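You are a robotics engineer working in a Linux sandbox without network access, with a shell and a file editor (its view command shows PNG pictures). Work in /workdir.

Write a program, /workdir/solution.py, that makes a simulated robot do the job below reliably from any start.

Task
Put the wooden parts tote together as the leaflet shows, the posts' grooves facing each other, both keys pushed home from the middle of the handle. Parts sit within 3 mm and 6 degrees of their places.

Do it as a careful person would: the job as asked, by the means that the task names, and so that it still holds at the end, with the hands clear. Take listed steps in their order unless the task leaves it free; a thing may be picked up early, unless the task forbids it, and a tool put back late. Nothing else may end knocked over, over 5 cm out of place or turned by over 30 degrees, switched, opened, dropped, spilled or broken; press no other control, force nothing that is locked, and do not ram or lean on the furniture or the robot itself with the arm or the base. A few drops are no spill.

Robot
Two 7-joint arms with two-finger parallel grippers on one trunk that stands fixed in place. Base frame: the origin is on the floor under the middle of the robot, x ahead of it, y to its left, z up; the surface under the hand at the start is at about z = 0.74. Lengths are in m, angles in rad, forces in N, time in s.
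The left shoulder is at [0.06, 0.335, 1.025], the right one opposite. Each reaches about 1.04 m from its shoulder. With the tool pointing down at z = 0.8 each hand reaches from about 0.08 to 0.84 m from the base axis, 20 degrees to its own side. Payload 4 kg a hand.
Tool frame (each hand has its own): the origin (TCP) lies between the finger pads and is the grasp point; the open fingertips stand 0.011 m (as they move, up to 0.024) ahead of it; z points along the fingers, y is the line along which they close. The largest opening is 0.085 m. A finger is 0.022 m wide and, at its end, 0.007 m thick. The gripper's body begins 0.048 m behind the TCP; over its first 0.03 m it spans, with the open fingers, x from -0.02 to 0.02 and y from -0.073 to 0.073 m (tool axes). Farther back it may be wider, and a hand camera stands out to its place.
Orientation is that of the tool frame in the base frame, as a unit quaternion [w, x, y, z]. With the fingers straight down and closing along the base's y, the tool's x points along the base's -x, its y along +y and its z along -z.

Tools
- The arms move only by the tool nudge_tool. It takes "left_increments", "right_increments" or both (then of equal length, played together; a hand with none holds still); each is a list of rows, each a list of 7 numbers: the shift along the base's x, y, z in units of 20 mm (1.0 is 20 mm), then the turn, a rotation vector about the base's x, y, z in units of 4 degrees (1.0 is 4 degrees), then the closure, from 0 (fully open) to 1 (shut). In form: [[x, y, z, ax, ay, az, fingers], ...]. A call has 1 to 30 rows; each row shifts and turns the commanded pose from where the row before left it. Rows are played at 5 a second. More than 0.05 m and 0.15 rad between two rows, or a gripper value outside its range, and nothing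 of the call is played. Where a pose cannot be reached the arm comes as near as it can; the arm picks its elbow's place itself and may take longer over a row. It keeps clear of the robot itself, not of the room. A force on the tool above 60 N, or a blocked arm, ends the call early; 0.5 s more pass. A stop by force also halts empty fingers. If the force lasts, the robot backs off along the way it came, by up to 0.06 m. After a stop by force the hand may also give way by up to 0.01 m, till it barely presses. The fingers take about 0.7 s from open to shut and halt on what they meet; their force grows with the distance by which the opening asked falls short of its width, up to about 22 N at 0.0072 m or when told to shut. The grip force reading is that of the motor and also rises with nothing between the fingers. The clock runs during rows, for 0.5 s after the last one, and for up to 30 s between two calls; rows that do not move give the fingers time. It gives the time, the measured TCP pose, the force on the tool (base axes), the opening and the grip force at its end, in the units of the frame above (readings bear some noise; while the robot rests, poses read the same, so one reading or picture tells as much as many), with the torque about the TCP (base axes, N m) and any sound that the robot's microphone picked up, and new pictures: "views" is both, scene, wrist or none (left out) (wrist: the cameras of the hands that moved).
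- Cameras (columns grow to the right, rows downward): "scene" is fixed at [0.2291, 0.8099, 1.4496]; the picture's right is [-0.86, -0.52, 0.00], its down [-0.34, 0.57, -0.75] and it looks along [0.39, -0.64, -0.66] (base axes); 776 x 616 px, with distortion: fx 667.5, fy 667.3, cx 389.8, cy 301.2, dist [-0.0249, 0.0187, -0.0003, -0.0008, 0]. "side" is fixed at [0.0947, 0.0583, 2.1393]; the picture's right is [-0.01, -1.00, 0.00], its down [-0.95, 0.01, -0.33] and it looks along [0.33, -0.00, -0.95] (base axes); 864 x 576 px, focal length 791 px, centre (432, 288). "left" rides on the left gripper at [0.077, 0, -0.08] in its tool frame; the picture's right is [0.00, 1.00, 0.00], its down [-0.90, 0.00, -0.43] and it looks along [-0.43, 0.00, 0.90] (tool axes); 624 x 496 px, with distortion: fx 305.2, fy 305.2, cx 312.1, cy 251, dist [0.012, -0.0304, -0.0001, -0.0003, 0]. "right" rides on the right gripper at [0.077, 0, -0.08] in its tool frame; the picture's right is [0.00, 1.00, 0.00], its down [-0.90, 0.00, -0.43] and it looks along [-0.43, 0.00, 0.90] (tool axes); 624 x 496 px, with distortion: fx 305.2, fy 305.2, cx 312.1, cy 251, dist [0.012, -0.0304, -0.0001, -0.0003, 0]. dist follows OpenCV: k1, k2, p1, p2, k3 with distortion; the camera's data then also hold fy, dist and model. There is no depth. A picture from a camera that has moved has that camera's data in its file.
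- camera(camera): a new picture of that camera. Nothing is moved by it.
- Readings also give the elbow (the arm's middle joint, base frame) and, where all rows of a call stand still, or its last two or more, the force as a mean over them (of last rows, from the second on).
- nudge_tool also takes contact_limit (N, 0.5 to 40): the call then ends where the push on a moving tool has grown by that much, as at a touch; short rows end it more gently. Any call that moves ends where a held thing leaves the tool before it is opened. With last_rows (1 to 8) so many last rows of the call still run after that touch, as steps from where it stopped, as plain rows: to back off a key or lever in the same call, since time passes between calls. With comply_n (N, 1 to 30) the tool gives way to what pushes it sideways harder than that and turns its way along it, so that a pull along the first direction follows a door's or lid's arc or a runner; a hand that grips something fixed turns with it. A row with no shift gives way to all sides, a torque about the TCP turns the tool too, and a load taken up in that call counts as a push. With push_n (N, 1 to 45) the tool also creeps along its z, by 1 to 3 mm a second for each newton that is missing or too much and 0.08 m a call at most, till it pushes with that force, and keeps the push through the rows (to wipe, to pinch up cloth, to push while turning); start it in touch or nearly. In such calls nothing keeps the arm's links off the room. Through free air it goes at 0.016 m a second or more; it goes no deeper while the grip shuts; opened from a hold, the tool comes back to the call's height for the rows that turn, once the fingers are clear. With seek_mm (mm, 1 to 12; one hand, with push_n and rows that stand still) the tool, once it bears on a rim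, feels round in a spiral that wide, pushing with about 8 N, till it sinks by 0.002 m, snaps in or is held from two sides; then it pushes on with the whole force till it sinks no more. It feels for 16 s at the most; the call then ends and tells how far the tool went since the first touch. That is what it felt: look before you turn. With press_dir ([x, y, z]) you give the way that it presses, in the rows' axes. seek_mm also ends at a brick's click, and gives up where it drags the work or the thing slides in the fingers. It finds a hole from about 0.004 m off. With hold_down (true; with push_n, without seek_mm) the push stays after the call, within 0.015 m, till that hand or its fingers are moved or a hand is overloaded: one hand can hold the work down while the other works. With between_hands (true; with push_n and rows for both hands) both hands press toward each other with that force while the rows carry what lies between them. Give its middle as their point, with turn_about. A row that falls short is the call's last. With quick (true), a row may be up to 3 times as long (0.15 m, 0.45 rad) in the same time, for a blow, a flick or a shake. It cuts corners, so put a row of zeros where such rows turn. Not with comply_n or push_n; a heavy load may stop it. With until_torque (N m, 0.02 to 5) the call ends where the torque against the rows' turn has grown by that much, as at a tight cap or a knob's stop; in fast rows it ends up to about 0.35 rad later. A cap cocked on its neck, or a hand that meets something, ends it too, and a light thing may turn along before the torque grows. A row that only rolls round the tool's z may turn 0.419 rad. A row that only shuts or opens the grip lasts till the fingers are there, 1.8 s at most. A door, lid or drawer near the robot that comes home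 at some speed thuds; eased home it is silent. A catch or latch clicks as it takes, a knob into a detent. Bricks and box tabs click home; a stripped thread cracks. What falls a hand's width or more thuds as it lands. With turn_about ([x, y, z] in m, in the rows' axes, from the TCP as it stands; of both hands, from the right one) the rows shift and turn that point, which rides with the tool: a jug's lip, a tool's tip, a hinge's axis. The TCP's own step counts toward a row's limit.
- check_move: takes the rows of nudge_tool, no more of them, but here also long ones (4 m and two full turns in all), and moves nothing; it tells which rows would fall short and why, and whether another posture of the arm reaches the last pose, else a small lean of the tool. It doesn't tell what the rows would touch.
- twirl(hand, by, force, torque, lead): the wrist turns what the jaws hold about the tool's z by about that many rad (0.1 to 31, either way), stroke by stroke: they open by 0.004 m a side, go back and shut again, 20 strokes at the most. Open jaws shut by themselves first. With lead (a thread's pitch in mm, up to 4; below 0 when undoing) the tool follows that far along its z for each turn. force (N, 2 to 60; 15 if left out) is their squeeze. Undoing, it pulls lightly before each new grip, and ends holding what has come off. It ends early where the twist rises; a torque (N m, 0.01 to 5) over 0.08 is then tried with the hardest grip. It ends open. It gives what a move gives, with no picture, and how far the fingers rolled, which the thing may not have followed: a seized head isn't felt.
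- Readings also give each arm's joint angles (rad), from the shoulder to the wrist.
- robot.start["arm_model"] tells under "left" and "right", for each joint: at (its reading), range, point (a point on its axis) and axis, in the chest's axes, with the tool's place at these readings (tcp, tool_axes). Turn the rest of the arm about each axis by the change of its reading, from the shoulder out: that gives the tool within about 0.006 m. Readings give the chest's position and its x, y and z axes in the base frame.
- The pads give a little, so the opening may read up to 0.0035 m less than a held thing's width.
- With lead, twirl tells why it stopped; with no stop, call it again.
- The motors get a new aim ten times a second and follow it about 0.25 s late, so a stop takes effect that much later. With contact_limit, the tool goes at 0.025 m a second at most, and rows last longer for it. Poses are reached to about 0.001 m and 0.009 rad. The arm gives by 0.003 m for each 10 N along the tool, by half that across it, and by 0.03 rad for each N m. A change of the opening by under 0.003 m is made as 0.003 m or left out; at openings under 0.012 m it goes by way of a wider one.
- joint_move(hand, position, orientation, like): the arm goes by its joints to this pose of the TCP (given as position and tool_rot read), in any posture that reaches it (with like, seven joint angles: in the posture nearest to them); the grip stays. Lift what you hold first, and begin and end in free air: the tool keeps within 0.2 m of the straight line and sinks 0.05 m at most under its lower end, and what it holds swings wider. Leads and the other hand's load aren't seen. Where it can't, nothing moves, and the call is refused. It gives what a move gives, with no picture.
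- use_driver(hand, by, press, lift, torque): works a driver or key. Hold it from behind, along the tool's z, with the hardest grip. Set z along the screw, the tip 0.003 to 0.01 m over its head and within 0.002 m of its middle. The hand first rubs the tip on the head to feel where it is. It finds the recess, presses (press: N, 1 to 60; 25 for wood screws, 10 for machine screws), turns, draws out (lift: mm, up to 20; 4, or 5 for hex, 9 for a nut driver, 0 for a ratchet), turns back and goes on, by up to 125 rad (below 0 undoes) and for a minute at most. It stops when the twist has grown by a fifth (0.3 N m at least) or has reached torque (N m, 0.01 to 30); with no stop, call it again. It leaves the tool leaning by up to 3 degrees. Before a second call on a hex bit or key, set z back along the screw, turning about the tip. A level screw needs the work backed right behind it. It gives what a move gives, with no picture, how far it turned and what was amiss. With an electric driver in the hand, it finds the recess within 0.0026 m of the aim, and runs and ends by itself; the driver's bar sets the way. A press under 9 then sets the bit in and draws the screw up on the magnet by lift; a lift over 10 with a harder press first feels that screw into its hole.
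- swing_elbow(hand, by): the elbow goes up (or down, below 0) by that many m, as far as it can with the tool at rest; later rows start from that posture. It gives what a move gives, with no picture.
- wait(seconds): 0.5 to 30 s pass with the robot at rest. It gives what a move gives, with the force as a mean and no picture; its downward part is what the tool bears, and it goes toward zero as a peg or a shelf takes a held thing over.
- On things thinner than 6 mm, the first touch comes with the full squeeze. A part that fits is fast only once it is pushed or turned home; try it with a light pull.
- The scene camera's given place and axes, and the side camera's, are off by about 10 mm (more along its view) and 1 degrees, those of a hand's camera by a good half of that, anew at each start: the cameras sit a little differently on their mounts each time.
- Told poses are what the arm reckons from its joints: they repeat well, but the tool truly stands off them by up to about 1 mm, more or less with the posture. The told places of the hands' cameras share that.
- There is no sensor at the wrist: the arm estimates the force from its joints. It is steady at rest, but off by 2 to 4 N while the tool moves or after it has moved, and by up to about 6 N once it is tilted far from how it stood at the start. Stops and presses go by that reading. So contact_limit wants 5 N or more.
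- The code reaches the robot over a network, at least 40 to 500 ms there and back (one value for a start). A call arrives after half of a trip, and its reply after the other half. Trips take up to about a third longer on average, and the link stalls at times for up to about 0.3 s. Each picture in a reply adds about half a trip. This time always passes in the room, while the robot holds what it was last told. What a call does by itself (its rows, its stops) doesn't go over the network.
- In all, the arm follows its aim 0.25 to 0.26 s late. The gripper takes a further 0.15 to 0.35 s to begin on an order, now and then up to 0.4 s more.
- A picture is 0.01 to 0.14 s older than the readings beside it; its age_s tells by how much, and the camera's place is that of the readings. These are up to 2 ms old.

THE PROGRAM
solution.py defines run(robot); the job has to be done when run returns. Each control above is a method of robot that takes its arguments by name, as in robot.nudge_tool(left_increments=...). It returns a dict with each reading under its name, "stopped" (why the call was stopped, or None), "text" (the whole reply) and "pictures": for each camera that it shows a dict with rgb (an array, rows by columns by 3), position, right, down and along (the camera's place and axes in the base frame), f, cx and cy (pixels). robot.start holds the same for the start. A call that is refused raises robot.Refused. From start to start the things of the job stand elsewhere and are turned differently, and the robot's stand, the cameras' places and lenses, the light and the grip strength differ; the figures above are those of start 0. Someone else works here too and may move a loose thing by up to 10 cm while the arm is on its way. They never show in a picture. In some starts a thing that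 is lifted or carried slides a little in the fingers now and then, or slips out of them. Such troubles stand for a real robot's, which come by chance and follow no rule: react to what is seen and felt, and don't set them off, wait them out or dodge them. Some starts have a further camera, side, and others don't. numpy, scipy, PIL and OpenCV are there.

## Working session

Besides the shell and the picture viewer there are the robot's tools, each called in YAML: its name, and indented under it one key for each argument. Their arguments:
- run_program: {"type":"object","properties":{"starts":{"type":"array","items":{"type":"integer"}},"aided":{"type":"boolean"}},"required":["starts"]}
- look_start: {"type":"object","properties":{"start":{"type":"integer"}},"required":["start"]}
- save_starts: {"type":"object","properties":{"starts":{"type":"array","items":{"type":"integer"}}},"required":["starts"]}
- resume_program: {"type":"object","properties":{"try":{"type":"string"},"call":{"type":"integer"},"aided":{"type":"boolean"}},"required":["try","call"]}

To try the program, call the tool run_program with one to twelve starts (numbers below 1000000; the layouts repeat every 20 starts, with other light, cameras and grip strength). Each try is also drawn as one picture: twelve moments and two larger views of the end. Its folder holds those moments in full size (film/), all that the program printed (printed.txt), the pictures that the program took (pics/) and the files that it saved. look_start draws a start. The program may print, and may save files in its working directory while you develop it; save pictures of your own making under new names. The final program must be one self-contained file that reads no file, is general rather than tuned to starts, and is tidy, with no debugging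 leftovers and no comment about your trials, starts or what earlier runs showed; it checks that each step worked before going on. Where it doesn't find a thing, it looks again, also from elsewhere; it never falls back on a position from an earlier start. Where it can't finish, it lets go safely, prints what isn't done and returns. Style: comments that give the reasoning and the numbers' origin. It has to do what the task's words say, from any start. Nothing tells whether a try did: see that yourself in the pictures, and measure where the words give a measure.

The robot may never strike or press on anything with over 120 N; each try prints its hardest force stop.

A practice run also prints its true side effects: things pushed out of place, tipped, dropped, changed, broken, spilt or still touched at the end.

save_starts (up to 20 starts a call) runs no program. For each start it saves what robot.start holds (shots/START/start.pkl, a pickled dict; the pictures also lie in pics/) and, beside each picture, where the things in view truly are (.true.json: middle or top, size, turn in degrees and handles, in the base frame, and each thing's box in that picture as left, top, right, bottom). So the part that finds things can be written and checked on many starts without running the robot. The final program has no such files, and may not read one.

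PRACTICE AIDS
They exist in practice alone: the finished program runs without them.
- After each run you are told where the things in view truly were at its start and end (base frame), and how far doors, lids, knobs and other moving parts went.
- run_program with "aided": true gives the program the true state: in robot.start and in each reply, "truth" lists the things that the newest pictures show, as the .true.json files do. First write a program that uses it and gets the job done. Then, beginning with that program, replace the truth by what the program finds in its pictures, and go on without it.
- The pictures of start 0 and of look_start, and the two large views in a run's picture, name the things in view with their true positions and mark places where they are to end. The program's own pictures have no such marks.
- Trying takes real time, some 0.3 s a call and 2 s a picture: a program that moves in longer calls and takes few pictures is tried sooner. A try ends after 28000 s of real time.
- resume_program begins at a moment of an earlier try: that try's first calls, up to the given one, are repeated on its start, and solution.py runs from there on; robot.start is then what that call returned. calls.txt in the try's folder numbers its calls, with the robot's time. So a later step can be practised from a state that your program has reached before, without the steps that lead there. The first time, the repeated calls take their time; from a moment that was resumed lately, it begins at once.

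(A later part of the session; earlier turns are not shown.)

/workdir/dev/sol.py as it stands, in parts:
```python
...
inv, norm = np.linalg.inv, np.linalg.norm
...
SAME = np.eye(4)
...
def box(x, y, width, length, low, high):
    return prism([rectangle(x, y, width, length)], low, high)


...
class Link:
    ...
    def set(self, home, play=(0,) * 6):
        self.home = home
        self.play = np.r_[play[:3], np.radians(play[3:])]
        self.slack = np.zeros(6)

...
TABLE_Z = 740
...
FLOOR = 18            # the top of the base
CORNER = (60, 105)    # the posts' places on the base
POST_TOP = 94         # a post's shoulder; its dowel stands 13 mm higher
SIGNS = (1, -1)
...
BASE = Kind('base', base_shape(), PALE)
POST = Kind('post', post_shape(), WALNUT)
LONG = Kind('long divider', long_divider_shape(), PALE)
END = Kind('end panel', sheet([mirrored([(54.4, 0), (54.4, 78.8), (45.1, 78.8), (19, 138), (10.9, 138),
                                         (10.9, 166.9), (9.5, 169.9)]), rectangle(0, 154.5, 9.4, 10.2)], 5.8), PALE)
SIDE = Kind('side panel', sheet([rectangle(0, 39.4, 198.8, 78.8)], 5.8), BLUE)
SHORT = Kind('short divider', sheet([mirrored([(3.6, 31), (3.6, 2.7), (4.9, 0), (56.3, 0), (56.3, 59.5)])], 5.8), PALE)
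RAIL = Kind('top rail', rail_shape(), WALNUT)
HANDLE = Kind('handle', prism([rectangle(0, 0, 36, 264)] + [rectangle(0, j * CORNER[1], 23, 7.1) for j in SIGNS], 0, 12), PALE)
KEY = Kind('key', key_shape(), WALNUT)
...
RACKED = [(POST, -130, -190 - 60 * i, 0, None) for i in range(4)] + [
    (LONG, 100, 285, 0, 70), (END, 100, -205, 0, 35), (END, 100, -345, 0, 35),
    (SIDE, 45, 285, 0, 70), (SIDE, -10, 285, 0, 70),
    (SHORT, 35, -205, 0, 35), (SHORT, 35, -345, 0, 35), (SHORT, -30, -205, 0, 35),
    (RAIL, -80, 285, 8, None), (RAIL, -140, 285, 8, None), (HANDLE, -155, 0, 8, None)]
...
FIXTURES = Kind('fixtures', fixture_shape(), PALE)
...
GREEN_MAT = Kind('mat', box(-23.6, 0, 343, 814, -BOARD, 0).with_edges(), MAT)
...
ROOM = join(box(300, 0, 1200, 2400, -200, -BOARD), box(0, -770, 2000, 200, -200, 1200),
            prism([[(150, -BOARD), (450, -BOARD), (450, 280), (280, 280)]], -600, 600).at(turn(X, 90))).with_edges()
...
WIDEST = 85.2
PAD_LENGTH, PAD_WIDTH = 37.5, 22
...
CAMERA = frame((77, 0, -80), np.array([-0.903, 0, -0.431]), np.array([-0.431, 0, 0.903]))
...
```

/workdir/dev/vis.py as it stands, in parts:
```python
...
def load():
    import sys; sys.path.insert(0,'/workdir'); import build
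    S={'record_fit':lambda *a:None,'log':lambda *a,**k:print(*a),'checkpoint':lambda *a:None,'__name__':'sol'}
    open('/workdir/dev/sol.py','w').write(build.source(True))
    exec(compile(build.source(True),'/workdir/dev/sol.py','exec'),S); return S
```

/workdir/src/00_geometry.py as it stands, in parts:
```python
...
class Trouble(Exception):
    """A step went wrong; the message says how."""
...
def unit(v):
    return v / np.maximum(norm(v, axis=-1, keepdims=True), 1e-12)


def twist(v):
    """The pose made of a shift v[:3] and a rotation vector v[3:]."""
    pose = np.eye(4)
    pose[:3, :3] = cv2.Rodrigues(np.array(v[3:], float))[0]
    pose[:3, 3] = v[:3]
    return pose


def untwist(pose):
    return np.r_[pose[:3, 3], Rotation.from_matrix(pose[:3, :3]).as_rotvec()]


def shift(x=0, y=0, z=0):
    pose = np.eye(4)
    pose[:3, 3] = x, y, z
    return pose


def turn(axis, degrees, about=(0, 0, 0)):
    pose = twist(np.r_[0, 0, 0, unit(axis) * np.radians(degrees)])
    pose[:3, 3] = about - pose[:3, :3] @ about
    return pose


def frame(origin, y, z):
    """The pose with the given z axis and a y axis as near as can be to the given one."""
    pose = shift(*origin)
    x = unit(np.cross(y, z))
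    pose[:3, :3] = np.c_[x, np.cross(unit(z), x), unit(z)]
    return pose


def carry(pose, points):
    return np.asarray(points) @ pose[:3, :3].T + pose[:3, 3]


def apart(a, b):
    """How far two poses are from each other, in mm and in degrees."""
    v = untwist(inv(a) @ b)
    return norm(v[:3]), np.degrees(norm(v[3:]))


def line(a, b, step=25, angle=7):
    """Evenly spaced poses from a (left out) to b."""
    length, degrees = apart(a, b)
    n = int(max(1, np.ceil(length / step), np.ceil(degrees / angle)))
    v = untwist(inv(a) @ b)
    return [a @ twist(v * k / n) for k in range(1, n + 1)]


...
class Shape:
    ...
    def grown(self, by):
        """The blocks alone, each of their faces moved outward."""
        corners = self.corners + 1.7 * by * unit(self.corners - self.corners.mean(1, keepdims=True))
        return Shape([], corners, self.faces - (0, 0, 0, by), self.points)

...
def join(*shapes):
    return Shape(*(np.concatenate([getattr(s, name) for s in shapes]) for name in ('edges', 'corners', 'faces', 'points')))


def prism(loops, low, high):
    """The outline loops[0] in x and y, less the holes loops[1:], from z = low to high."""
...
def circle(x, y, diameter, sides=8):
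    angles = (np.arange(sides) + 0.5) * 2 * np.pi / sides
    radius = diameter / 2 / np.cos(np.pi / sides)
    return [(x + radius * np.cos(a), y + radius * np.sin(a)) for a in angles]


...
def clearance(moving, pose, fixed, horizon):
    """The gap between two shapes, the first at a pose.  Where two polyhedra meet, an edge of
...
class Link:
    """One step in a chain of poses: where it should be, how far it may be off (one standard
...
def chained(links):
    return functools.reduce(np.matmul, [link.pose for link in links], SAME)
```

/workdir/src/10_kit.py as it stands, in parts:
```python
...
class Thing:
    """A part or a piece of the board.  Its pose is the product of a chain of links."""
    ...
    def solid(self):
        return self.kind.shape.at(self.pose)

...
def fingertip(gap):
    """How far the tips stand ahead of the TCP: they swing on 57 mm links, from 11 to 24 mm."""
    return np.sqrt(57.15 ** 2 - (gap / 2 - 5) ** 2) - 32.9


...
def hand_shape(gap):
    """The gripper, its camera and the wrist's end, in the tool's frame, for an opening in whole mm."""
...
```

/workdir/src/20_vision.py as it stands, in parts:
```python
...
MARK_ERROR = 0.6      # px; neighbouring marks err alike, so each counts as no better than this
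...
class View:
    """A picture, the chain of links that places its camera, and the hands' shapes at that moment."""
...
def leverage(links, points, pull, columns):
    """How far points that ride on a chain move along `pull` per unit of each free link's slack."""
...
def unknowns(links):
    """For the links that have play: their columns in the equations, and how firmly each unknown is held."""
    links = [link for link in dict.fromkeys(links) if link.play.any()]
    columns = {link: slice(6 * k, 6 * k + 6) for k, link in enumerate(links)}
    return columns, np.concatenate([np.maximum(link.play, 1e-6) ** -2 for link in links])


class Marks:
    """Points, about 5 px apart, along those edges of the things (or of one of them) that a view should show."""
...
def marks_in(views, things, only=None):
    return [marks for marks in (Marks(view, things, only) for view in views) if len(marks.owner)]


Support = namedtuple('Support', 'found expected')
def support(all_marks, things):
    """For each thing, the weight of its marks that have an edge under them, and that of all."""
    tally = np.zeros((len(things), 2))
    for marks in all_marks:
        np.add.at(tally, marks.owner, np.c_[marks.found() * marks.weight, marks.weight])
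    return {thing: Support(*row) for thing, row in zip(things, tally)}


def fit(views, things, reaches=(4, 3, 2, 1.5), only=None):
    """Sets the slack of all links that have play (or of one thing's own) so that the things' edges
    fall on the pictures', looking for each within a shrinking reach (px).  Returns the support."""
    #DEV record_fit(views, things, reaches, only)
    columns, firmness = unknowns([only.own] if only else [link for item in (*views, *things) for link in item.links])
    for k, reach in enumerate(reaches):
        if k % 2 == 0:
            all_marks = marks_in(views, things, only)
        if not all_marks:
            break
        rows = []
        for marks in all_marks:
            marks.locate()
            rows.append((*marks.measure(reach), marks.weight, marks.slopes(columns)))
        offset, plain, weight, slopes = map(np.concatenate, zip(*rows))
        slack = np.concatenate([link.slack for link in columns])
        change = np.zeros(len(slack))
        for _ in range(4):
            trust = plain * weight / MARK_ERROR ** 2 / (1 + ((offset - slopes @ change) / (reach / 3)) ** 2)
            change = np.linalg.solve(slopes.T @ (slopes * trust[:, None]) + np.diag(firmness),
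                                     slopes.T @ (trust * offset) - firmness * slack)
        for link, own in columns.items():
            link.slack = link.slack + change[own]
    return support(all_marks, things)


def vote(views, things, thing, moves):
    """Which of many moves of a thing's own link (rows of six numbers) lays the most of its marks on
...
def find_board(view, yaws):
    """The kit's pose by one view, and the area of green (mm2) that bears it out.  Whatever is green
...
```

View /workdir/v/a.png

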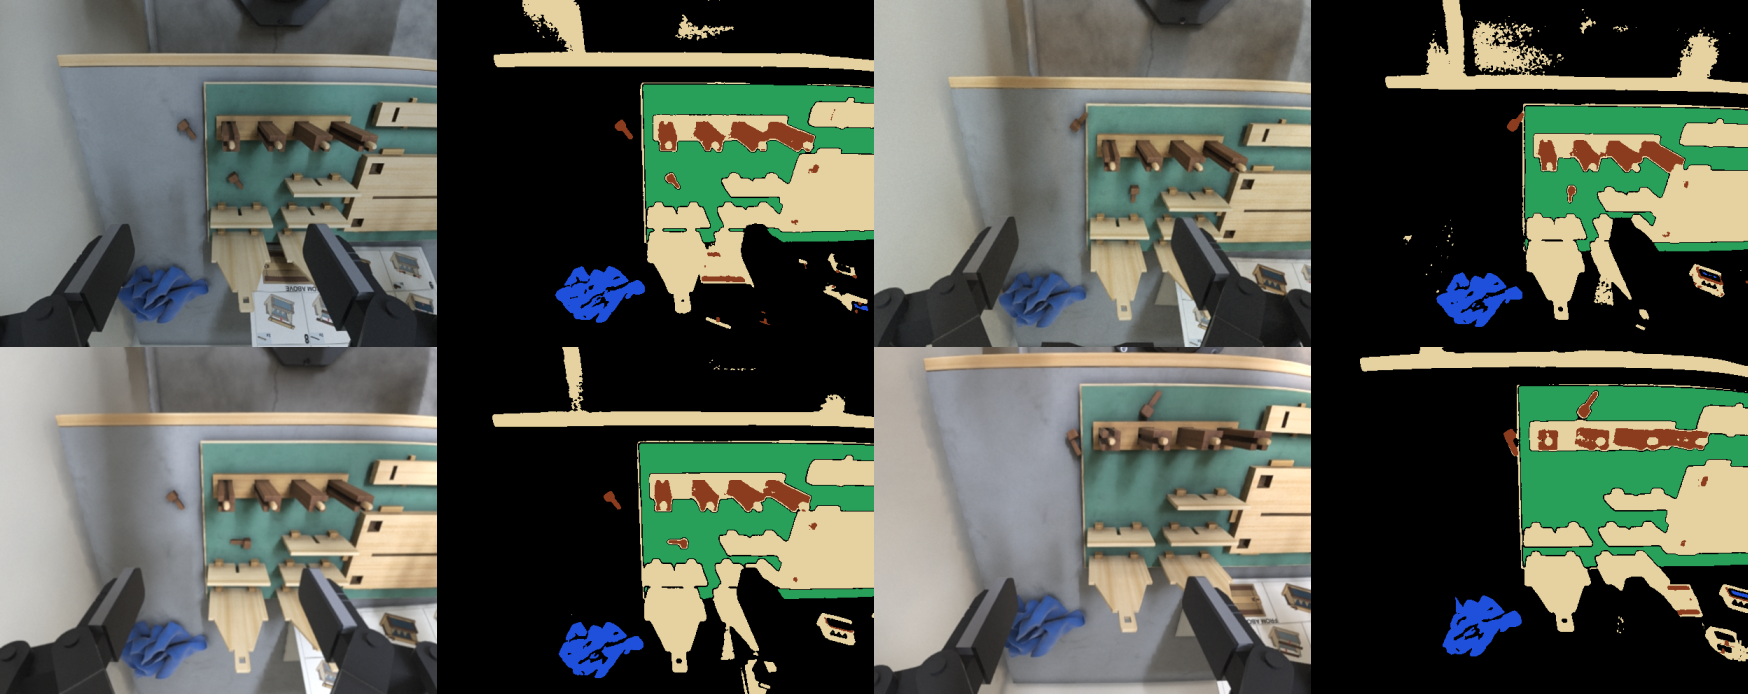

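```bash
cd /workdir/src && cat > 30_arm.py <<'E'


# ---------------------------------------------------------------- the arms

UPPER_ARM, FOREARM, WRIST = 420.8, 314.3, 310     # from the arm model; the last is wrist to TCP
LONGEST = 729                                     # shoulder to wrist, with the elbow still bent by 15 degrees
ARM_PLAY = (0.5, 0.5, 0.5, 0.12, 0.12, 0.12)      # how far the tool truly stands off its reading
ROW_MM, ROW_DEGREES = 20, 4                       # the units of nudge_tool's rows
LIMBS = [prism([circle(0, 0, 130)], -60, length + 60) for length in (UPPER_ARM, FOREARM)] + [
    prism([circle(0, 0, 110)], -50, 90)]


def angle_about(axis, a, b):
    return np.degrees(np.arctan2((np.cross(a, b) * axis).sum(-1), (a * b).sum(-1)))


def wrist_angles(tools, forearm):
    """The wrist's bend and the last joint's roll (0: the camera on the side away from the forearm)."""
    hinge = unit(np.cross(forearm, tools[..., :3, 2]))
    bend = np.degrees(np.arccos(np.clip((unit(forearm) * tools[..., :3, 2]).sum(-1), -1, 1)))
    return hinge, bend, angle_about(tools[..., :3, 2], hinge, -tools[..., :3, 1])


Posture = namedtuple('Posture', 'elbow wrist span twist bend roll')


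class Hand:
    """One arm: its readings, its reach, and the calls that move it."""

    def __init__(self, name, cell):
        self.name, self.cell = name, cell
        start = cell.robot.start
        shoulder = np.array(start['arm_model'][name]['point'][1]) @ start['chest axes']
        self.shoulder = 1000 * (shoulder + start['chest position'])
        self.picture = start['pictures'][name]
        self.mount = Link(CAMERA, (6, 6, 6, 0.7, 0.7, 0.7))     # the camera's stated uncertainty
        self.link, self.load = Link(SAME), None
        self.read(start)
        self.aim, self.closure = self.tool, 0

    def read(self, reply):
        w, x, y, z = reply[self.name + '_tool_rot']
        self.tool = shift(*1000 * np.array(reply[self.name + '_position']))
        self.tool[:3, :3] = Rotation.from_quat((x, y, z, w)).as_matrix()
        self.elbow = 1000 * np.array(reply[self.name + '_elbow'])
        self.gap = 1000 * reply[self.name + '_finger_gap']
        self.force = np.array(reply[self.name + '_contact_force'])
        # Views keep the link of their moment, so each reading gets a new one.
        slack, self.link = self.link.slack, Link(self.tool, ARM_PLAY)
        self.link.slack = slack
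        if self.load:
            self.load.links = (self.link, *self.load.links[1:])

    def reading_for(self, now, then):
        """The tool reading at which something that rides on the tool goes from one pose to another."""
        return then @ inv(now) @ self.tool

    @property
    def shape(self):
        return hand_shape(round(self.gap)).at(self.link.pose)

    @property
    def body(self):
        """The whole arm as it stands."""
        joints = self.shoulder, self.elbow, carry(self.tool, -WRIST * Z), self.tool[:3, 3]
        side = np.cross(joints[2] - joints[0], Z)
        return join(self.shape, *(limb.at(frame(a, side, b - a)) for limb, a, b in zip(LIMBS, joints, joints[1:])))

    # ---- reach

    def posture(self, tools):
        """The arm's posture, with the elbow straight up, for one tool pose or an array of them."""
        wrist = tools[..., :3, 3] - WRIST * tools[..., :3, 2]
        span = norm(wrist - self.shoulder, axis=-1, keepdims=True)
        out = (wrist - self.shoulder) / span
        along = (UPPER_ARM ** 2 - FOREARM ** 2 + span ** 2) / (2 * span)
        level = unit(np.cross(Z, out))
        elbow = self.shoulder + along * out + np.sqrt(np.maximum(UPPER_ARM ** 2 - along ** 2, 0)) * np.cross(out, level)
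        hinge, bend, roll = wrist_angles(tools, wrist - elbow)
        return Posture(elbow, wrist, span[..., 0], angle_about(unit(wrist - elbow), level, hinge), bend, roll)

    def strain(self, tools):
        """0 for an easy pose, more toward the limits, and endless beyond them.  The joints end at a bend
        of 117 and a roll of 175 degrees; near a bend of 0 the wrist would have to flip."""
        p = self.posture(tools)
        share = np.stack([(p.span - 680) / (LONGEST - 680), (400 - p.span) / 100, (abs(p.roll) - 120) / 42,
                          (p.bend - 95) / 18, (40 - p.bend) / 20, (abs(p.twist) - 70) / 50], -1).clip(0)
        return np.where(share.max(-1) > 1, np.inf, (share ** 2).sum(-1))

    def leaned(self, tool, longest=LONGEST - 6):
        """The pose itself, or where that is too far, the least tilt of it that brings the wrist in reach."""
        back, home = -tool[:3, 2], self.shoulder - tool[:3, 3]
        allowed = (WRIST ** 2 + home @ home - longest ** 2) / (2 * WRIST * norm(home))
        excess = np.arccos(np.clip(back @ unit(home), -1, 1)) - np.arccos(np.clip(allowed, -1, 1))
        return turn(np.cross(back, home), np.degrees(excess), tool[:3, 3]) @ tool if excess > 0 else tool

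    def roll_now(self):
        return wrist_angles(self.tool, carry(self.tool, -WRIST * Z) - self.elbow)[2]

    def can_follow(self, tools, roll):
        """Whether the arm gets through these poses from the given roll, without winding past its stop.
        It may begin outside the limits, as long as it gets no worse."""
        p = self.posture(np.array(tools))
        rolls = np.unwrap(np.r_[roll, p.roll], period=360)[1:]
        limits = ((p.span, LONGEST), (-p.span, -300), (abs(rolls), 166), (p.bend, 114), (-p.bend, -15), (abs(p.twist), 125))
        return abs(rolls[-1]) < 175 and all(values.max() <= max(limit, values[0] + 3) for values, limit in limits)

    def arm_clearance(self, tools, obstacles):
        """How near the limbs' surfaces come to a shape; they are up to 60 mm thick about their axes."""
        p = self.posture(np.array(tools))
        ends = np.broadcast_to(self.shoulder, p.elbow.shape), p.elbow, p.wrist, p.wrist + 70 * np.array(tools)[:, :3, 2]
        axes = np.concatenate([np.linspace(a, b, 7)[2:] for a, b in zip(ends, ends[1:])]).reshape(-1, 3)
        return obstacles.distance(axes, 100).min() - 60

    # ---- moving

    def play(self, tools, gap=None, **options):
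        """Takes the tool through the poses.  Returns why it was stopped, or None."""
        if gap is not None:
            self.closure = float(np.clip(1 - gap / WIDEST, 0, 1))
        poses = [self.aim]
        for tool in tools:
            poses += line(poses[-1], tool, 36, 8)
        rows = [[*(b[:3, 3] - a[:3, 3]) / ROW_MM, *np.degrees(untwist(b @ inv(a))[3:]) / ROW_DEGREES, self.closure]
                for a, b in zip(poses, poses[1:])]
        stopped = None
        for k in range(0, len(rows), 30):
            stopped = self.cell.call('nudge_tool', **{self.name + '_increments': np.array(rows[k:k + 30]).tolist()}, **options)
            if stopped:
                break
        # The rows go on from the commanded pose, which no reading tells.  The joints stick and slip
        # about it by some 0.3 mm, so it is tracked as a running mean of the readings.
        length, degrees = apart(poses[-1], self.tool)
        lost = stopped or length > 2.5 or degrees > 1 or 'push_n' in options
        self.aim = self.tool if lost else poses[-1] @ twist(0.35 * untwist(inv(poses[-1]) @ self.tool))
        #DEV log('   play', self.name, len(rows), options or '', 'err', (self.tool - poses[-1])[:3, 3].round(1), round(degrees, 2), 'F', self.force, 'gap', round(self.gap, 1), 'swivel', round(self.swivel()), 'roll', round(self.roll_now()), stopped or '', level=2)
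        return stopped

    def move(self, *tools, **options):
        """As play, with a last row at rest, in which the arm catches up."""
        return self.play([*tools, tools[-1]], **options)

    def set_gap(self, gap):
        self.play([self.aim], gap=gap)

    def swivel(self):
        """How far the elbow stands from straight up, in degrees about the line to the wrist."""
        p = self.posture(self.tool)
        out = unit(p.wrist - self.shoulder)
        return angle_about(out, np.cross(out, Z), np.cross(out, self.elbow - self.shoulder))

    def raise_elbow(self):
        """The room's wall is near, and the arm itself doesn't keep clear of it."""
        lift = self.posture(self.tool).elbow[2] - self.elbow[2]
        if abs(self.swivel()) > 22 and lift > 8:
            self.cell.call('swing_elbow', hand=self.name, by=float(lift) / 1000)
            self.aim = self.tool
            #DEV log('   raised elbow', self.name, round(lift), 'swivel', round(self.swivel()), level=2)


def turnings(start, goal):
    """Ways from one orientation to another, each as its angle and a function of the progress: spinning
    about the vertical or about the tool, the short or the long way round."""
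    a, b = Rotation.from_matrix(start[:3, :3]), Rotation.from_matrix(goal[:3, :3])
    about_z = Rotation.from_rotvec
    for upright in (True, False):
        x, y, z, w = (b * a.inv() if upright else a.inv() * b).as_quat(canonical=True)
        short = 2 * np.arctan2(z, w)
        for spin in (short, short - np.copysign(2 * np.pi, short)):
            rest = (about_z(-spin * Z) * b * a.inv() if upright else a.inv() * b * about_z(-spin * Z)).as_rotvec()

            def at(t, upright=upright, spin=spin, rest=rest):
                spun, tilted = about_z(np.outer(t, spin * Z)), Rotation.from_rotvec(np.outer(t, rest))
                return (spun * tilted * a if upright else a * tilted * spun).as_matrix()
            yield np.degrees(np.hypot(spin, norm(rest))), at


def routes(hand, start, goal):
    """Paths to try, the plainest first: up, across while turning, and down; then the same by way of a
    point nearer the shoulder or to either side."""
    top = max(start[2, 3], goal[2, 3])
    middle = (start[:3, 3] + goal[:3, 3]) / 2
    inward = unit((hand.shoulder - middle) * (1, 1, 0))
    detours = [0 * X, 120 * inward, 240 * inward, 140 * np.cross(Z, inward), -140 * np.cross(Z, inward), -120 * inward]
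    longest = max(LONGEST - 12, *hand.posture(np.array([start, goal])).span)
    for detour, rise in itertools.product(detours, (None, 0, 40, 80, 130, 190, 260)):
        a, b = (start, goal) if rise is None else (shift(z=top + rise - pose[2, 3]) @ pose for pose in (start, goal))
        corners = np.array([a[:3, 3], (a[:3, 3] + b[:3, 3]) / 2 + detour, b[:3, 3]])
        for degrees, orientation in turnings(start, goal):
            n = int(max(norm(np.diff(corners, axis=0), axis=1).sum() / 28, degrees / 7)) + 2
            t = np.linspace(0, 1, n)
            across = np.tile(SAME, (n, 1, 1))
            across[:, :3, :3] = orientation(t)
            across[:, :3, 3] = np.transpose([np.interp(t, (0, 0.5, 1), c) for c in corners.T])
            path = [start] + line(start, a)[:-1] + list(across) + line(b, goal)
            yield [hand.leaned(tool, longest) for tool in path]
E
cat > 40_cell.py <<'E'


# ---------------------------------------------------------------- the robot at the board

RACK_PLAY = (0.5, 1, 0.1, 0.1, 0.4, 0.4)      # how loosely a rack holds a part
BASE_PLAY = (0.7, 0.7, 0, 0, 0, 0.3)          # the stops leave the base 1 mm each way
CHEST = box(0, 0, 380, 1000, 600, 1000)       # what is carried is kept this far from the robot's trunk


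class Cell:
    """The two hands and all that is known of the things on the board."""

    def __init__(self, robot):
        self.robot = robot
        self.hands = [Hand(name, self) for name in ('left', 'right')]
        self.kit = Link(SAME)
        self.base = Thing(BASE, self.kit, Link(SAME, BASE_PLAY))
        self.parts = [Thing(kind, self.kit, Link(shift(x, y, z), RACK_PLAY)) for kind, x, y, z, _ in RACKED]
        self.board = [Thing(GREEN_MAT, self.kit), Thing(FIXTURES, self.kit), self.base]

    @property
    def things(self):
        return self.board + self.parts

    def other(self, hand):
        return self.hands[hand is self.hands[0]]

    def call(self, control, **arguments):
        """Uses one of the robot's controls and takes in its readings.  Returns why it stopped, or None."""
        try:
            reply = getattr(self.robot, control)(**arguments)
        except self.robot.Refused as refusal:
            raise Trouble(f'{control} was refused: {refusal}') from refusal
        for hand in self.hands:
            hand.read(reply)
        return reply['stopped']

    def blockers(self):
        """The hands as they hide things from the cameras, a little too large to be on the safe side."""
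        return join(*(hand.shape for hand in self.hands)).grown(2)

    def look(self, *hands):
        for hand in hands:
            hand.picture = self.robot.camera(camera=hand.name)['pictures'][hand.name]
        return [View(hand.picture, self.blockers(), hand.link, hand.mount) for hand in hands]

    # ---- getting about

    def obstacles(self, *left_out):
        """All that stands still: the room, the robot's trunk, and the things that no hand holds."""
        held = [hand.load for hand in self.hands]
        return join(ROOM.at(self.kit.pose), CHEST,
                    *(thing.solid for thing in self.things if thing not in left_out and thing not in held))

    def other_arm(self, hand):
        """The other arm, with room for the distance that the robot itself keeps between its arms."""
        other = self.other(hand)
        return join(other.body.grown(15), *([other.load.solid] if other.load else []))

    def in_hand(self, hand, gap=None):
        shape = hand_shape(round(hand.gap if gap is None else gap))
        return join(shape, hand.load.solid.at(inv(hand.link.pose))) if hand.load else shape

    @staticmethod
    def is_clear(hand, shape, tools, obstacles, margin):
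        # The middle of a path is the likeliest place for it to fail, so that is tried first.
        order = sorted(range(len(tools)), key=lambda k: (k % 4, abs(2 * k - len(tools))))
        return (all(clearance(shape, tools[k], obstacles, margin) >= margin for k in order)
                and hand.arm_clearance(tools, obstacles) > 10)

    def route(self, hand, shape, start, goal, obstacles, roll):
        """A clear path, or None.  It keeps 18 mm from everything, which covers the gaps between its
        poses; near its ends, as much as the ends themselves do."""
        margins = [max(clearance(shape, pose, obstacles, 18) - 1.5, 0.5) for pose in (start, goal)]
        for path in routes(hand, start, goal):
            if not hand.can_follow(path, roll):
                continue
            # Only straight above an end may the path come closer.
            near = [[norm(tool[:2, 3] - end[:2, 3]) < 1 and abs(tool[:3, 0] @ end[:3, 0]) > 0.95 for tool in path]
                    for end in (start, goal)]
            sections = [([t for t, a, b in zip(path, *near) if not (a or b)], 16.5)]
            sections += [([t for t, a in zip(path, flags) if a], min(margins)) for flags in near]
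            if all(self.is_clear(hand, shape, tools, obstacles, margin) for tools, margin in sections if tools):
                return path[1:]
        return None

    def travel(self, hand, goal, gap=None, onward=()):
        """Takes a hand to a pose through free air.  If the other arm stands in the way, or where the
        hand is to go afterwards, that one is parked first."""
        if gap is not None and abs(gap - hand.gap) > 3:
            hand.set_gap(gap)
        hand.raise_elbow()
        shape, path = self.in_hand(hand), None
        if self.is_clear(hand, shape, [goal, *onward], self.other_arm(hand), 17):
            path = self.route(hand, shape, hand.tool, goal, join(self.obstacles(), self.other_arm(hand)), hand.roll_now())
        if not path and not self.is_parked(self.other(hand)):
            self.park(self.other(hand))
            path = self.route(hand, shape, hand.tool, goal, join(self.obstacles(), self.other_arm(hand)), hand.roll_now())
        self.follow(hand, path)

    def follow(self, hand, path):
        if not path:
            raise Trouble(f'the {hand.name} hand has no clear way')
        stopped = hand.move(*path)
        hand.link.slack = np.zeros(6)
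        if stopped:
            raise Trouble(stopped)
        if apart(hand.tool, path[-1])[0] > 4 or apart(hand.tool, path[-1])[1] > 2:
            hand.raise_elbow()
            if hand.move(path[-1]) or apart(hand.tool, path[-1])[0] > 4:
                raise Trouble(f'the {hand.name} hand fell short')
        hand.raise_elbow()

    @staticmethod
    def parking(hand):
        """In front of the hand's own shoulder, well above the tallest part, the camera outward."""
        side = np.sign(hand.shoulder[1])
        return frame((400, 400 * side, TABLE_Z + 330), -X * side, -Z)

    def is_parked(self, hand):
        return apart(hand.tool, self.parking(hand))[0] < 10

    def park(self, hand):
        if not self.is_parked(hand):
            hand.raise_elbow()
            obstacles = join(self.obstacles(), self.other_arm(hand))
            self.follow(hand, self.route(hand, self.in_hand(hand), hand.tool, self.parking(hand), obstacles, hand.roll_now()))

    def vantages(self, hand, target, distances, elevations, margin=20):
        """Tool poses, the easiest first, that are in reach, keep clear, and have the camera on a point.
        The point comes 8 degrees above the picture's middle, away from the fingers."""
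        tools, bearings = [], []
        for bearing, elevation, distance, roll in itertools.product(range(0, 360, 30), elevations, distances, range(0, 360, 90)):
            out = carry(turn(Z, bearing) @ turn(Y, -elevation), X)
            camera = frame(target + distance * out, carry(turn(Z, bearing), X), -out) @ turn(Z, roll) @ turn(X, -8)
            tools.append(camera @ inv(hand.mount.pose))
            bearings.append((bearing, elevation))
        strains = hand.strain(np.array(tools))
        obstacles = join(self.obstacles(), self.other_arm(hand))
        served = set()
        for k in np.argsort(strains + 0.002 * norm(np.array(tools)[:, :3, 3] - target, axis=1), kind='stable'):
            if strains[k] < 1.2 and bearings[k] not in served and self.is_clear(
                    hand, self.in_hand(hand), [tools[k]], obstacles, margin):
                served.add(bearings[k])
                yield tools[k]

    def try_travel(self, hand, goals):
        """Goes to the first of the poses that has a clear way with the other arm where it is."""
        hand.raise_elbow()
        obstacles = join(self.obstacles(), self.other_arm(hand))
        for goal in itertools.islice(goals, 6):
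            path = self.route(hand, self.in_hand(hand), hand.tool, goal, obstacles, hand.roll_now())
            if path:
                self.follow(hand, path)
                return True
        return False

    # ---- the first look

    def rough_board(self):
        """The board to about 20 mm, from the cameras' stated places; the hands' are the better ones."""
        for attempt in range(2):
            found = []
            for name in ('left', 'right', 'scene'):
                picture = self.robot.camera(camera=name)['pictures'][name] if attempt else self.robot.start['pictures'][name]
                eye = frame(1000 * np.array(picture['position']), picture['down'], picture['along'])
                found.append(find_board(View(picture, None, Link(eye)), range(-40, 41, 2)))
            # A third of the mat, or 70000 mm2, leaves no doubt.
            pose, area = next((f for f in found if f[1] > 70000), max(found, key=lambda f: f[1]))
            if area > 30000:
                return pose
            for hand in self.hands:
                hand.move(self.parking(hand)[:, 3:] * np.eye(4)[3] + hand.tool * (1, 1, 1, 0))
        raise Trouble('the board was not found')

    def survey(self):
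        """Finds the board, and where each camera truly sits on its hand, from views that differ
        as much as may be in their turn; then which way the posts' grooves face."""
        self.kit.set(self.rough_board())
        for hand in self.hands:
            hand.raise_elbow()
        views = []
        for hand in self.hands:
            self.park(self.other(hand))
            side, taken = np.sign(hand.shoulder[1]), []
            for spot in ((-100, 270 * side, 40), (-40, 150 * side, 20), (-100, 270 * side, 40), (0, 60 * side, 20)):
                goals = list(self.vantages(hand, carry(self.kit.pose, spot), (270, 330), (50, 70), 45))
                goals.sort(key=lambda goal: -min([apart(goal, tool)[1] for tool in taken] + [90])
                           + 20 * hand.strain(goal) + 0.1 * apart(goal, hand.tool)[1])
                if self.try_travel(hand, goals):
                    taken.append(hand.tool)
                    views += self.look(hand)
        self.calibrate(views)
        self.read_grooves(views)

    def calibrate(self, views):
        # First each view is let loose to find the kit by itself; then the arms' readings are believed again,
        # and what is left over is the cameras' mounts and the kit's place.
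        steady = [thing for thing in self.things if thing.kind is not POST]
        for view in views:
            seen, _ = find_board(view, np.degrees(untwist(self.kit.pose)[5]) + np.arange(-4, 5))
            arm = view.links[0]
            arm.set(arm.home, (30, 30, 30, 3, 3, 3))
            arm.slack = untwist(inv(arm.home) @ self.kit.pose @ inv(seen) @ arm.home)
            fit([view], self.things, (10, 8, 6, 4, 3, 2), held_still=[view.links[1]] + [t.own for t in self.things[2:]])
        good = []
        for view in views:
            found, expected = np.sum([support(marks_in([view], self.things), self.things)[t] for t in steady], 0)
            #DEV log('view', round(found), round(expected), view.links[0].slack.round(3))
            if found > 0.6 * expected and found > 100:
                good.append(view)
                view.links[0].play = Link(SAME, ARM_PLAY).play
        if any(sum(view.links[1] is hand.mount for view in good) < 2 for hand in self.hands):
            raise Trouble('the cameras could not be calibrated on the kit')
        self.kit.set(self.kit.pose, (30, 30, 1, 0.05, 0.05, 3))
        fit(good, self.things, (3, 3, 3, 2, 2, 1.5))
        views[:] = good
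        #DEV log('kit', untwist(self.kit.pose).round(3), *[(h.name, h.mount.slack[:3].round(2), np.degrees(h.mount.slack[3:]).round(2)) for h in self.hands])
        #DEV log('arm slack', np.array([np.r_[v.links[0].slack[:3], np.degrees(v.links[0].slack[3:])] for v in good]).round(2))
        for link in [self.kit] + [hand.mount for hand in self.hands]:
            link.set(link.pose)
        for hand in self.hands:
            hand.link.slack = np.zeros(6)

    def read_grooves(self, views, *posts):
        """Turns each post to the quarter at which the views show the most of its edges and miss the fewest."""
        for post in posts or [part for part in self.parts if part.kind is POST]:
            home, merits = post.own.home, []
            for quarter in range(4):
                post.own.home = home @ turn(Z, 90 * quarter)
                found, expected = support(marks_in(views, self.things, post), self.things)[post]
                merits.append(found - 1.5 * (expected - found))
            post.own.home = home @ turn(Z, 90 * np.argmax(merits))
            post.own.slack = np.zeros(6)
            #DEV log('grooves', np.round(merits), round(np.degrees(untwist(post.own.home)[5])))
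E
python3 - <<'E'
s=open('20_vision.py').read()
s=s.replace('''def fit(views, things, reaches=(4, 3, 2, 1.5), only=None):
    """Sets the slack of all links that have play (or of one thing's own) so that the things' edges
    fall on the pictures', looking for each within a shrinking reach (px).  Returns the support."""
    #DEV record_fit(views, things, reaches, only)
    columns, firmness = unknowns([only.own] if only else [link for item in (*views, *things) for link in item.links])
''','''def fit(views, things, reaches=(4, 3, 2, 1.5), only=None, links=None):
    """Sets the links' slack so that the things' edges fall on the pictures', looking for each within a
    shrinking reach (px).  All links with play take part, unless one thing or some links are named.
    Returns the support."""
    #DEV record_fit(views, things, reaches, only)
    columns, firmness = unknowns(links or ([only.own] if only else [link for item in (*views, *things) for link in item.links]))
''')
open('20_vision.py','w').write(s)
s=open('40_cell.py').read()
s=s.replace("held_still=[view.links[1]] + [t.own for t in self.things[2:]])","links=[arm])")
s=s.replace("hand.move(self.parking(hand)[:, 3:] * np.eye(4)[3] + hand.tool * (1, 1, 1, 0))","hand.move(shift(z=100) @ hand.tool)")
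open('40_cell.py','w').write(s)
E
cat > 50_job.py <<'E'


# ---------------------------------------------------------------- the job

class Seat:
    """A part's place in the tote, in the base's frame.

    The part goes in along `way` (in its own frame) by `stroke`.  It first meets the things of the
    kind `host` at its `joints`.  `play` is how loosely it sits once it is in.
    """

    def __init__(self, kind, pose, stroke, host, joints, play, way=-Z):
        self.kind, self.pose, self.stroke, self.host, self.play, self.way = kind, pose, stroke, host, play, way
        self.joints = np.array(joints, float)
        self.part = None

    def poses(self):
        """All but the posts and keys fit either way round."""
        return [self.pose] if self.kind in (POST, KEY) else [self.pose, self.pose @ turn(Z, 180)]


def ends(y):
    return [(0, j * y, 0) for j in SIGNS]


def leaflet():
    """Steps 2 to 9 of the leaflet; its first, the base, lies ready.  Within a step, the far seats come first."""
    x, y = CORNER
    across, panel_play = turn(Z, 90), (0.5, 0.5, 0.1, 0.05, 0.4, 0.3)
    return [
        # Each post is turned so that its grooves face its two neighbours.
        [Seat(POST, shift(i * x, j * y, 4) @ turn(Z, yaw), 14, BASE, [(11, 11, 0), (-11, -11, 0)], (0.2, 0.2, 0.1, 0.3, 0.3, 0.6))
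         for i, j, yaw in ((1, 1, 180), (1, -1, 90), (-1, 1, -90), (-1, -1, 0))],
        [Seat(LONG, shift(z=11.5), 6.5, BASE, ends(92), (0.3, 0.4, 0.1, 0.05, 0.6, 0.2))],
        [Seat(END, shift(0, j * y, FLOOR) @ across, 80, POST, ends(54), panel_play) for j in SIGNS],
        [Seat(SIDE, shift(i * x, 0, FLOOR), 80, POST, ends(99), panel_play) for i in SIGNS],
        [Seat(SHORT, shift(0, 51 * j, FLOOR) @ across, 79, SIDE, ends(56), (0.5, 0.5, 0.1, 0.1, 0.8, 2)) for j in (1, -1, 0)],
        [Seat(RAIL, shift(i * x, 0, 4 + POST_TOP), 13, POST, ends(y), (0.4, 0.4, 0.15, 0.05, 0.3, 0.2)) for i in SIGNS],
        [Seat(HANDLE, shift(z=156), 32, END, ends(y), (0.6, 0.8, 0.15, 0.05, 0.3, 0.2))],
        [Seat(KEY, turn(Z, yaw) @ shift(0, y - 3, 168), 25.2, END, [(3.8, 25, 4), (-3.8, 25, 4)], (0.7, 1, 0.3, 1, 1, 3), Y)
         for yaw in (0, 180)]]


# Where the fingers may take each kind: the axis along which they close, the part's width there,
# the spot (x, y), how low the pads' lowest corner comes, and how much less that hold is liked.
HOLDS = {
    POST: [(X, 22, (0, 0), 66, 0), (Y, 22, (0, 0), 66, 0)],
    LONG: [(X, 6, (0, 0), 38, 0)],
    END: [(X, 6, (0, 0), 140, 0), (Y, 22, (0, 0), 141, 0.5)],
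    SIDE: [(X, 6, (0, 0), 50, 0)],
    # The long divider crosses a short one's middle.
    SHORT: [(X, 6, (0, j * y), 33, y / 60) for y in (22, 28, 34) for j in SIGNS],
    RAIL: [(X, 22, (0, 0), -4, 0)],
    HANDLE: [(X, 36, (0, 0), -4, 0)],
    # The pads stay behind the head's face, which comes to lie against the tenon.
    KEY: [(X, 15.8, (0, -13), 2.5, 0)]}
TILTS = (0, 12, -12, 24, -24, 35, -35, 45, -45)
PAD_MIDDLE = 12           # the fingers touch a part around this far behind their tips
GRIP_PLAY = (1, 0.6, 1, 0.4, 1, 0.4)      # the pads fix a part's plane; within it, it is less sure
SPARE = 20                # the fingers open this much wider than a part to take it, and 12 mm to let go
HOVER = 45                # over a part or a seat, before the hand comes straight down

Grasp = namedtuple('Grasp', 'tool width cost')
Plan = namedtuple('Plan', 'hand part grasp seat pose')


def grasps(kind):
    """Tool poses in the part's frame.  A tilt about the closing axis keeps the pads flat on the part."""
    for (axis, width, spot, lowest, cost), side, tilt in itertools.product(HOLDS[kind], SIGNS, TILTS):
        angle = np.radians(tilt)
        height = lowest + PAD_MIDDLE * np.cos(angle) + PAD_WIDTH / 2 * abs(np.sin(angle))
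        tool = frame((*spot, height), side * axis, -Z) @ turn(Y, tilt) @ shift(z=PAD_MIDDLE - fingertip(width))
        yield Grasp(tool, width, cost + (tilt / 40) ** 2)


class Job(Cell):
    def __init__(self, robot):
        super().__init__(robot)
        self.steps = leaflet()

    # ---- planning

    def short_of(self, seat, pose, by):
        """Where a part is when it has `by` still to go to its seat, if all sits where it should."""
        return self.base.pose @ pose @ shift(*-by * seat.way)

    def pick_poses(self, hand, part, grasp):
        """The tool over the part, on it, and with the part just out of its rack."""
        tool = part.pose @ grasp.tool
        return hand.leaned(shift(z=HOVER) @ tool), tool, shift(z=18) @ tool

    def place_poses(self, hand, grasp, seat, pose):
        """The tool over the seat, with the part about to enter, with it home, and drawn back."""
        entry, home = (self.short_of(seat, pose, by) @ grasp.tool for by in (seat.stroke + 6, 0))
        return hand.leaned(shift(z=22) @ entry), entry, home, hand.leaned(shift(z=HOVER + 10) @ home)

    def plans(self, parts, seat):
        """All ways to take one of the parts to the seat that the arms can reach, the easiest first."""
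        options = []
        for hand, grasp in itertools.product(self.hands, grasps(seat.kind)):
            picks = [hand.strain(np.array(self.pick_poses(hand, part, grasp))).max() for part in parts]
            places = [hand.strain(np.array(self.place_poses(hand, grasp, seat, pose))).max() for pose in seat.poses()]
            for (part, pick), (pose, place) in itertools.product(zip(parts, picks), zip(seat.poses(), places)):
                if pick + place < np.inf:
                    options.append((pick + 1.5 * place + grasp.cost + norm(part.pose[:2, 3] - hand.shoulder[:2]) / 400,
                                    Plan(hand, part, grasp, seat, pose)))
        return [plan for _, plan in sorted(options, key=lambda option: option[0])]

    def is_workable(self, plan):
        """Whether the hand keeps clear all the way, and a route leads from the part to the seat."""
        hand, part, grasp, seat, pose = plan
        over, on, out = self.pick_poses(hand, part, grasp)
        above, entry, home, away = self.place_poses(hand, grasp, seat, pose)
        others, carried = self.obstacles(part), part.kind.shape.at(inv(grasp.tool))
        shut, ajar, wide = (hand_shape(round(grasp.width + spare)) for spare in (0, 12, SPARE))
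        parked = self.parking(self.other(hand))
        return (clearance(hand_shape(round(grasp.width + 8)), SAME, carried, 3) >= 3
                and self.is_clear(hand, wide, [over] + line(over, on, 8), others, 1.5)
                and self.is_clear(hand, shut, line(above, entry, 8) + line(entry, home, 8), others, 2)
                and self.is_clear(hand, ajar, [home] + line(home, away, 8), others, 2)
                and self.route(hand, join(shut, carried), out, above, join(others, hand_shape(85).at(parked)), hand.posture(out).roll))

    # ---- taking a part

    def pick(self, plan):
        hand, part, grasp = plan[:3]
        over, on, out = self.pick_poses(hand, part, grasp)
        self.travel(hand, over, grasp.width + SPARE, [on])
        before = part.pose
        views = self.look(hand)
        found, expected = fit(views, self.things)[part]
        #DEV log('  pick look', round(found), round(expected), part.own.slack[:3].round(2), np.degrees(part.own.slack[3:]).round(2), 'arm', hand.link.slack[:3].round(2))
        if found < 0.55 * expected or apart(before, part.pose)[0] > 5:
            raise Trouble(f'the {part.kind.name} is not where it was')
        on = hand.reading_for(hand.link.pose, part.pose @ grasp.tool)
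        if hand.move(*line(hand.tool, on, 6), contact_limit=10):
            hand.move(over)
            raise Trouble(f'the fingers met something on the way to the {part.kind.name}')
        hand.set_gap(0)
        # The pads give by up to 3.5 mm.
        if not -4 < hand.gap - grasp.width < 2:
            hand.set_gap(grasp.width + SPARE)
            hand.move(over)
            raise Trouble(f'the fingers missed the {part.kind.name}')
        pads = shift(z=fingertip(grasp.width) - PAD_MIDDLE)
        part.links = hand.link, Link(pads, GRIP_PLAY), Link(inv(grasp.tool @ pads))
        hand.load = part
        stopped = hand.play(line(hand.tool, shift(z=18) @ hand.tool, 4), contact_limit=20)
        if stopped:
            raise Trouble(stopped)

    # ---- setting it in

    def hosts(self, seat, pose):
        """Each joint's point at the moment of entry, and the thing that it enters."""
        points = carry(self.short_of(seat, pose, seat.stroke), seat.joints)
        built = [thing for thing in self.things if thing.kind is seat.host and (thing.seat or thing is self.base)]
        return [(point, min(built, key=lambda thing: norm((thing.pose[:3, 3] - point)[:2]))) for point in points]

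    def target(self, seat, pose, depth):
        """Where the part should be when it is `depth` deep in its joints, these being where they were last seen."""
        points, moves = [], []
        for point, host in self.hosts(seat, pose):
            ideal = chained(host.links[:-1]) @ host.own.home if host.seat else host.pose
            points.append(point)
            moves.append(carry(host.pose @ inv(ideal), point) - point)
        span = points[0] - points[1]
        yaw = angle_about(Z, span, span + moves[0] - moves[1])
        return shift(*np.mean(moves, 0)) @ turn(Z, yaw, np.mean(points, 0)) @ self.short_of(seat, pose, seat.stroke - depth)

    def miss(self, plan, depth):
        """How far each joint of the part is from where it should be at a depth, in the seat's axes."""
        _, part, _, seat, pose = plan
        return carry(inv(self.target(seat, pose, depth)) @ part.pose, seat.joints) - seat.joints

    def watch(self, plan):
        """Brings the free hand's camera to where it tells the most about the joints, beside the carrying hand's."""
        hand, part, grasp, seat, pose = plan
        watcher = self.other(hand)
        if watcher.gap < WIDEST - 3:
            watcher.set_gap(WIDEST)
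        hosts = self.hosts(seat, pose)
        trial = Link(SAME, ARM_PLAY)
        columns, firmness = unknowns([trial] + [link for thing in self.things for link in thing.links])
        errors = np.concatenate([leverage(part.links, np.tile(point, (3, 1)), np.eye(3), columns)
                                 - leverage(host.links, np.tile(point, (3, 1)), np.eye(3), columns) for point, host in hosts])

        def knowledge(view):
            marks = Marks(view, self.things)
            slopes = marks.slopes(columns) * marks.weight[:, None] / MARK_ERROR
            return slopes.T @ slopes

        def doubt(tool):
            trial.home = tool
            hands = join(hand.shape, hand_shape(85).at(tool)).grown(2)
            known = own + knowledge(View(watcher.picture, hands, trial, watcher.mount))
            return np.sqrt(np.trace(errors @ np.linalg.solve(known, errors.T)) / len(errors))

        own = np.diag(firmness) + knowledge(View(hand.picture, hand.shape.grown(2), hand.link, hand.mount))
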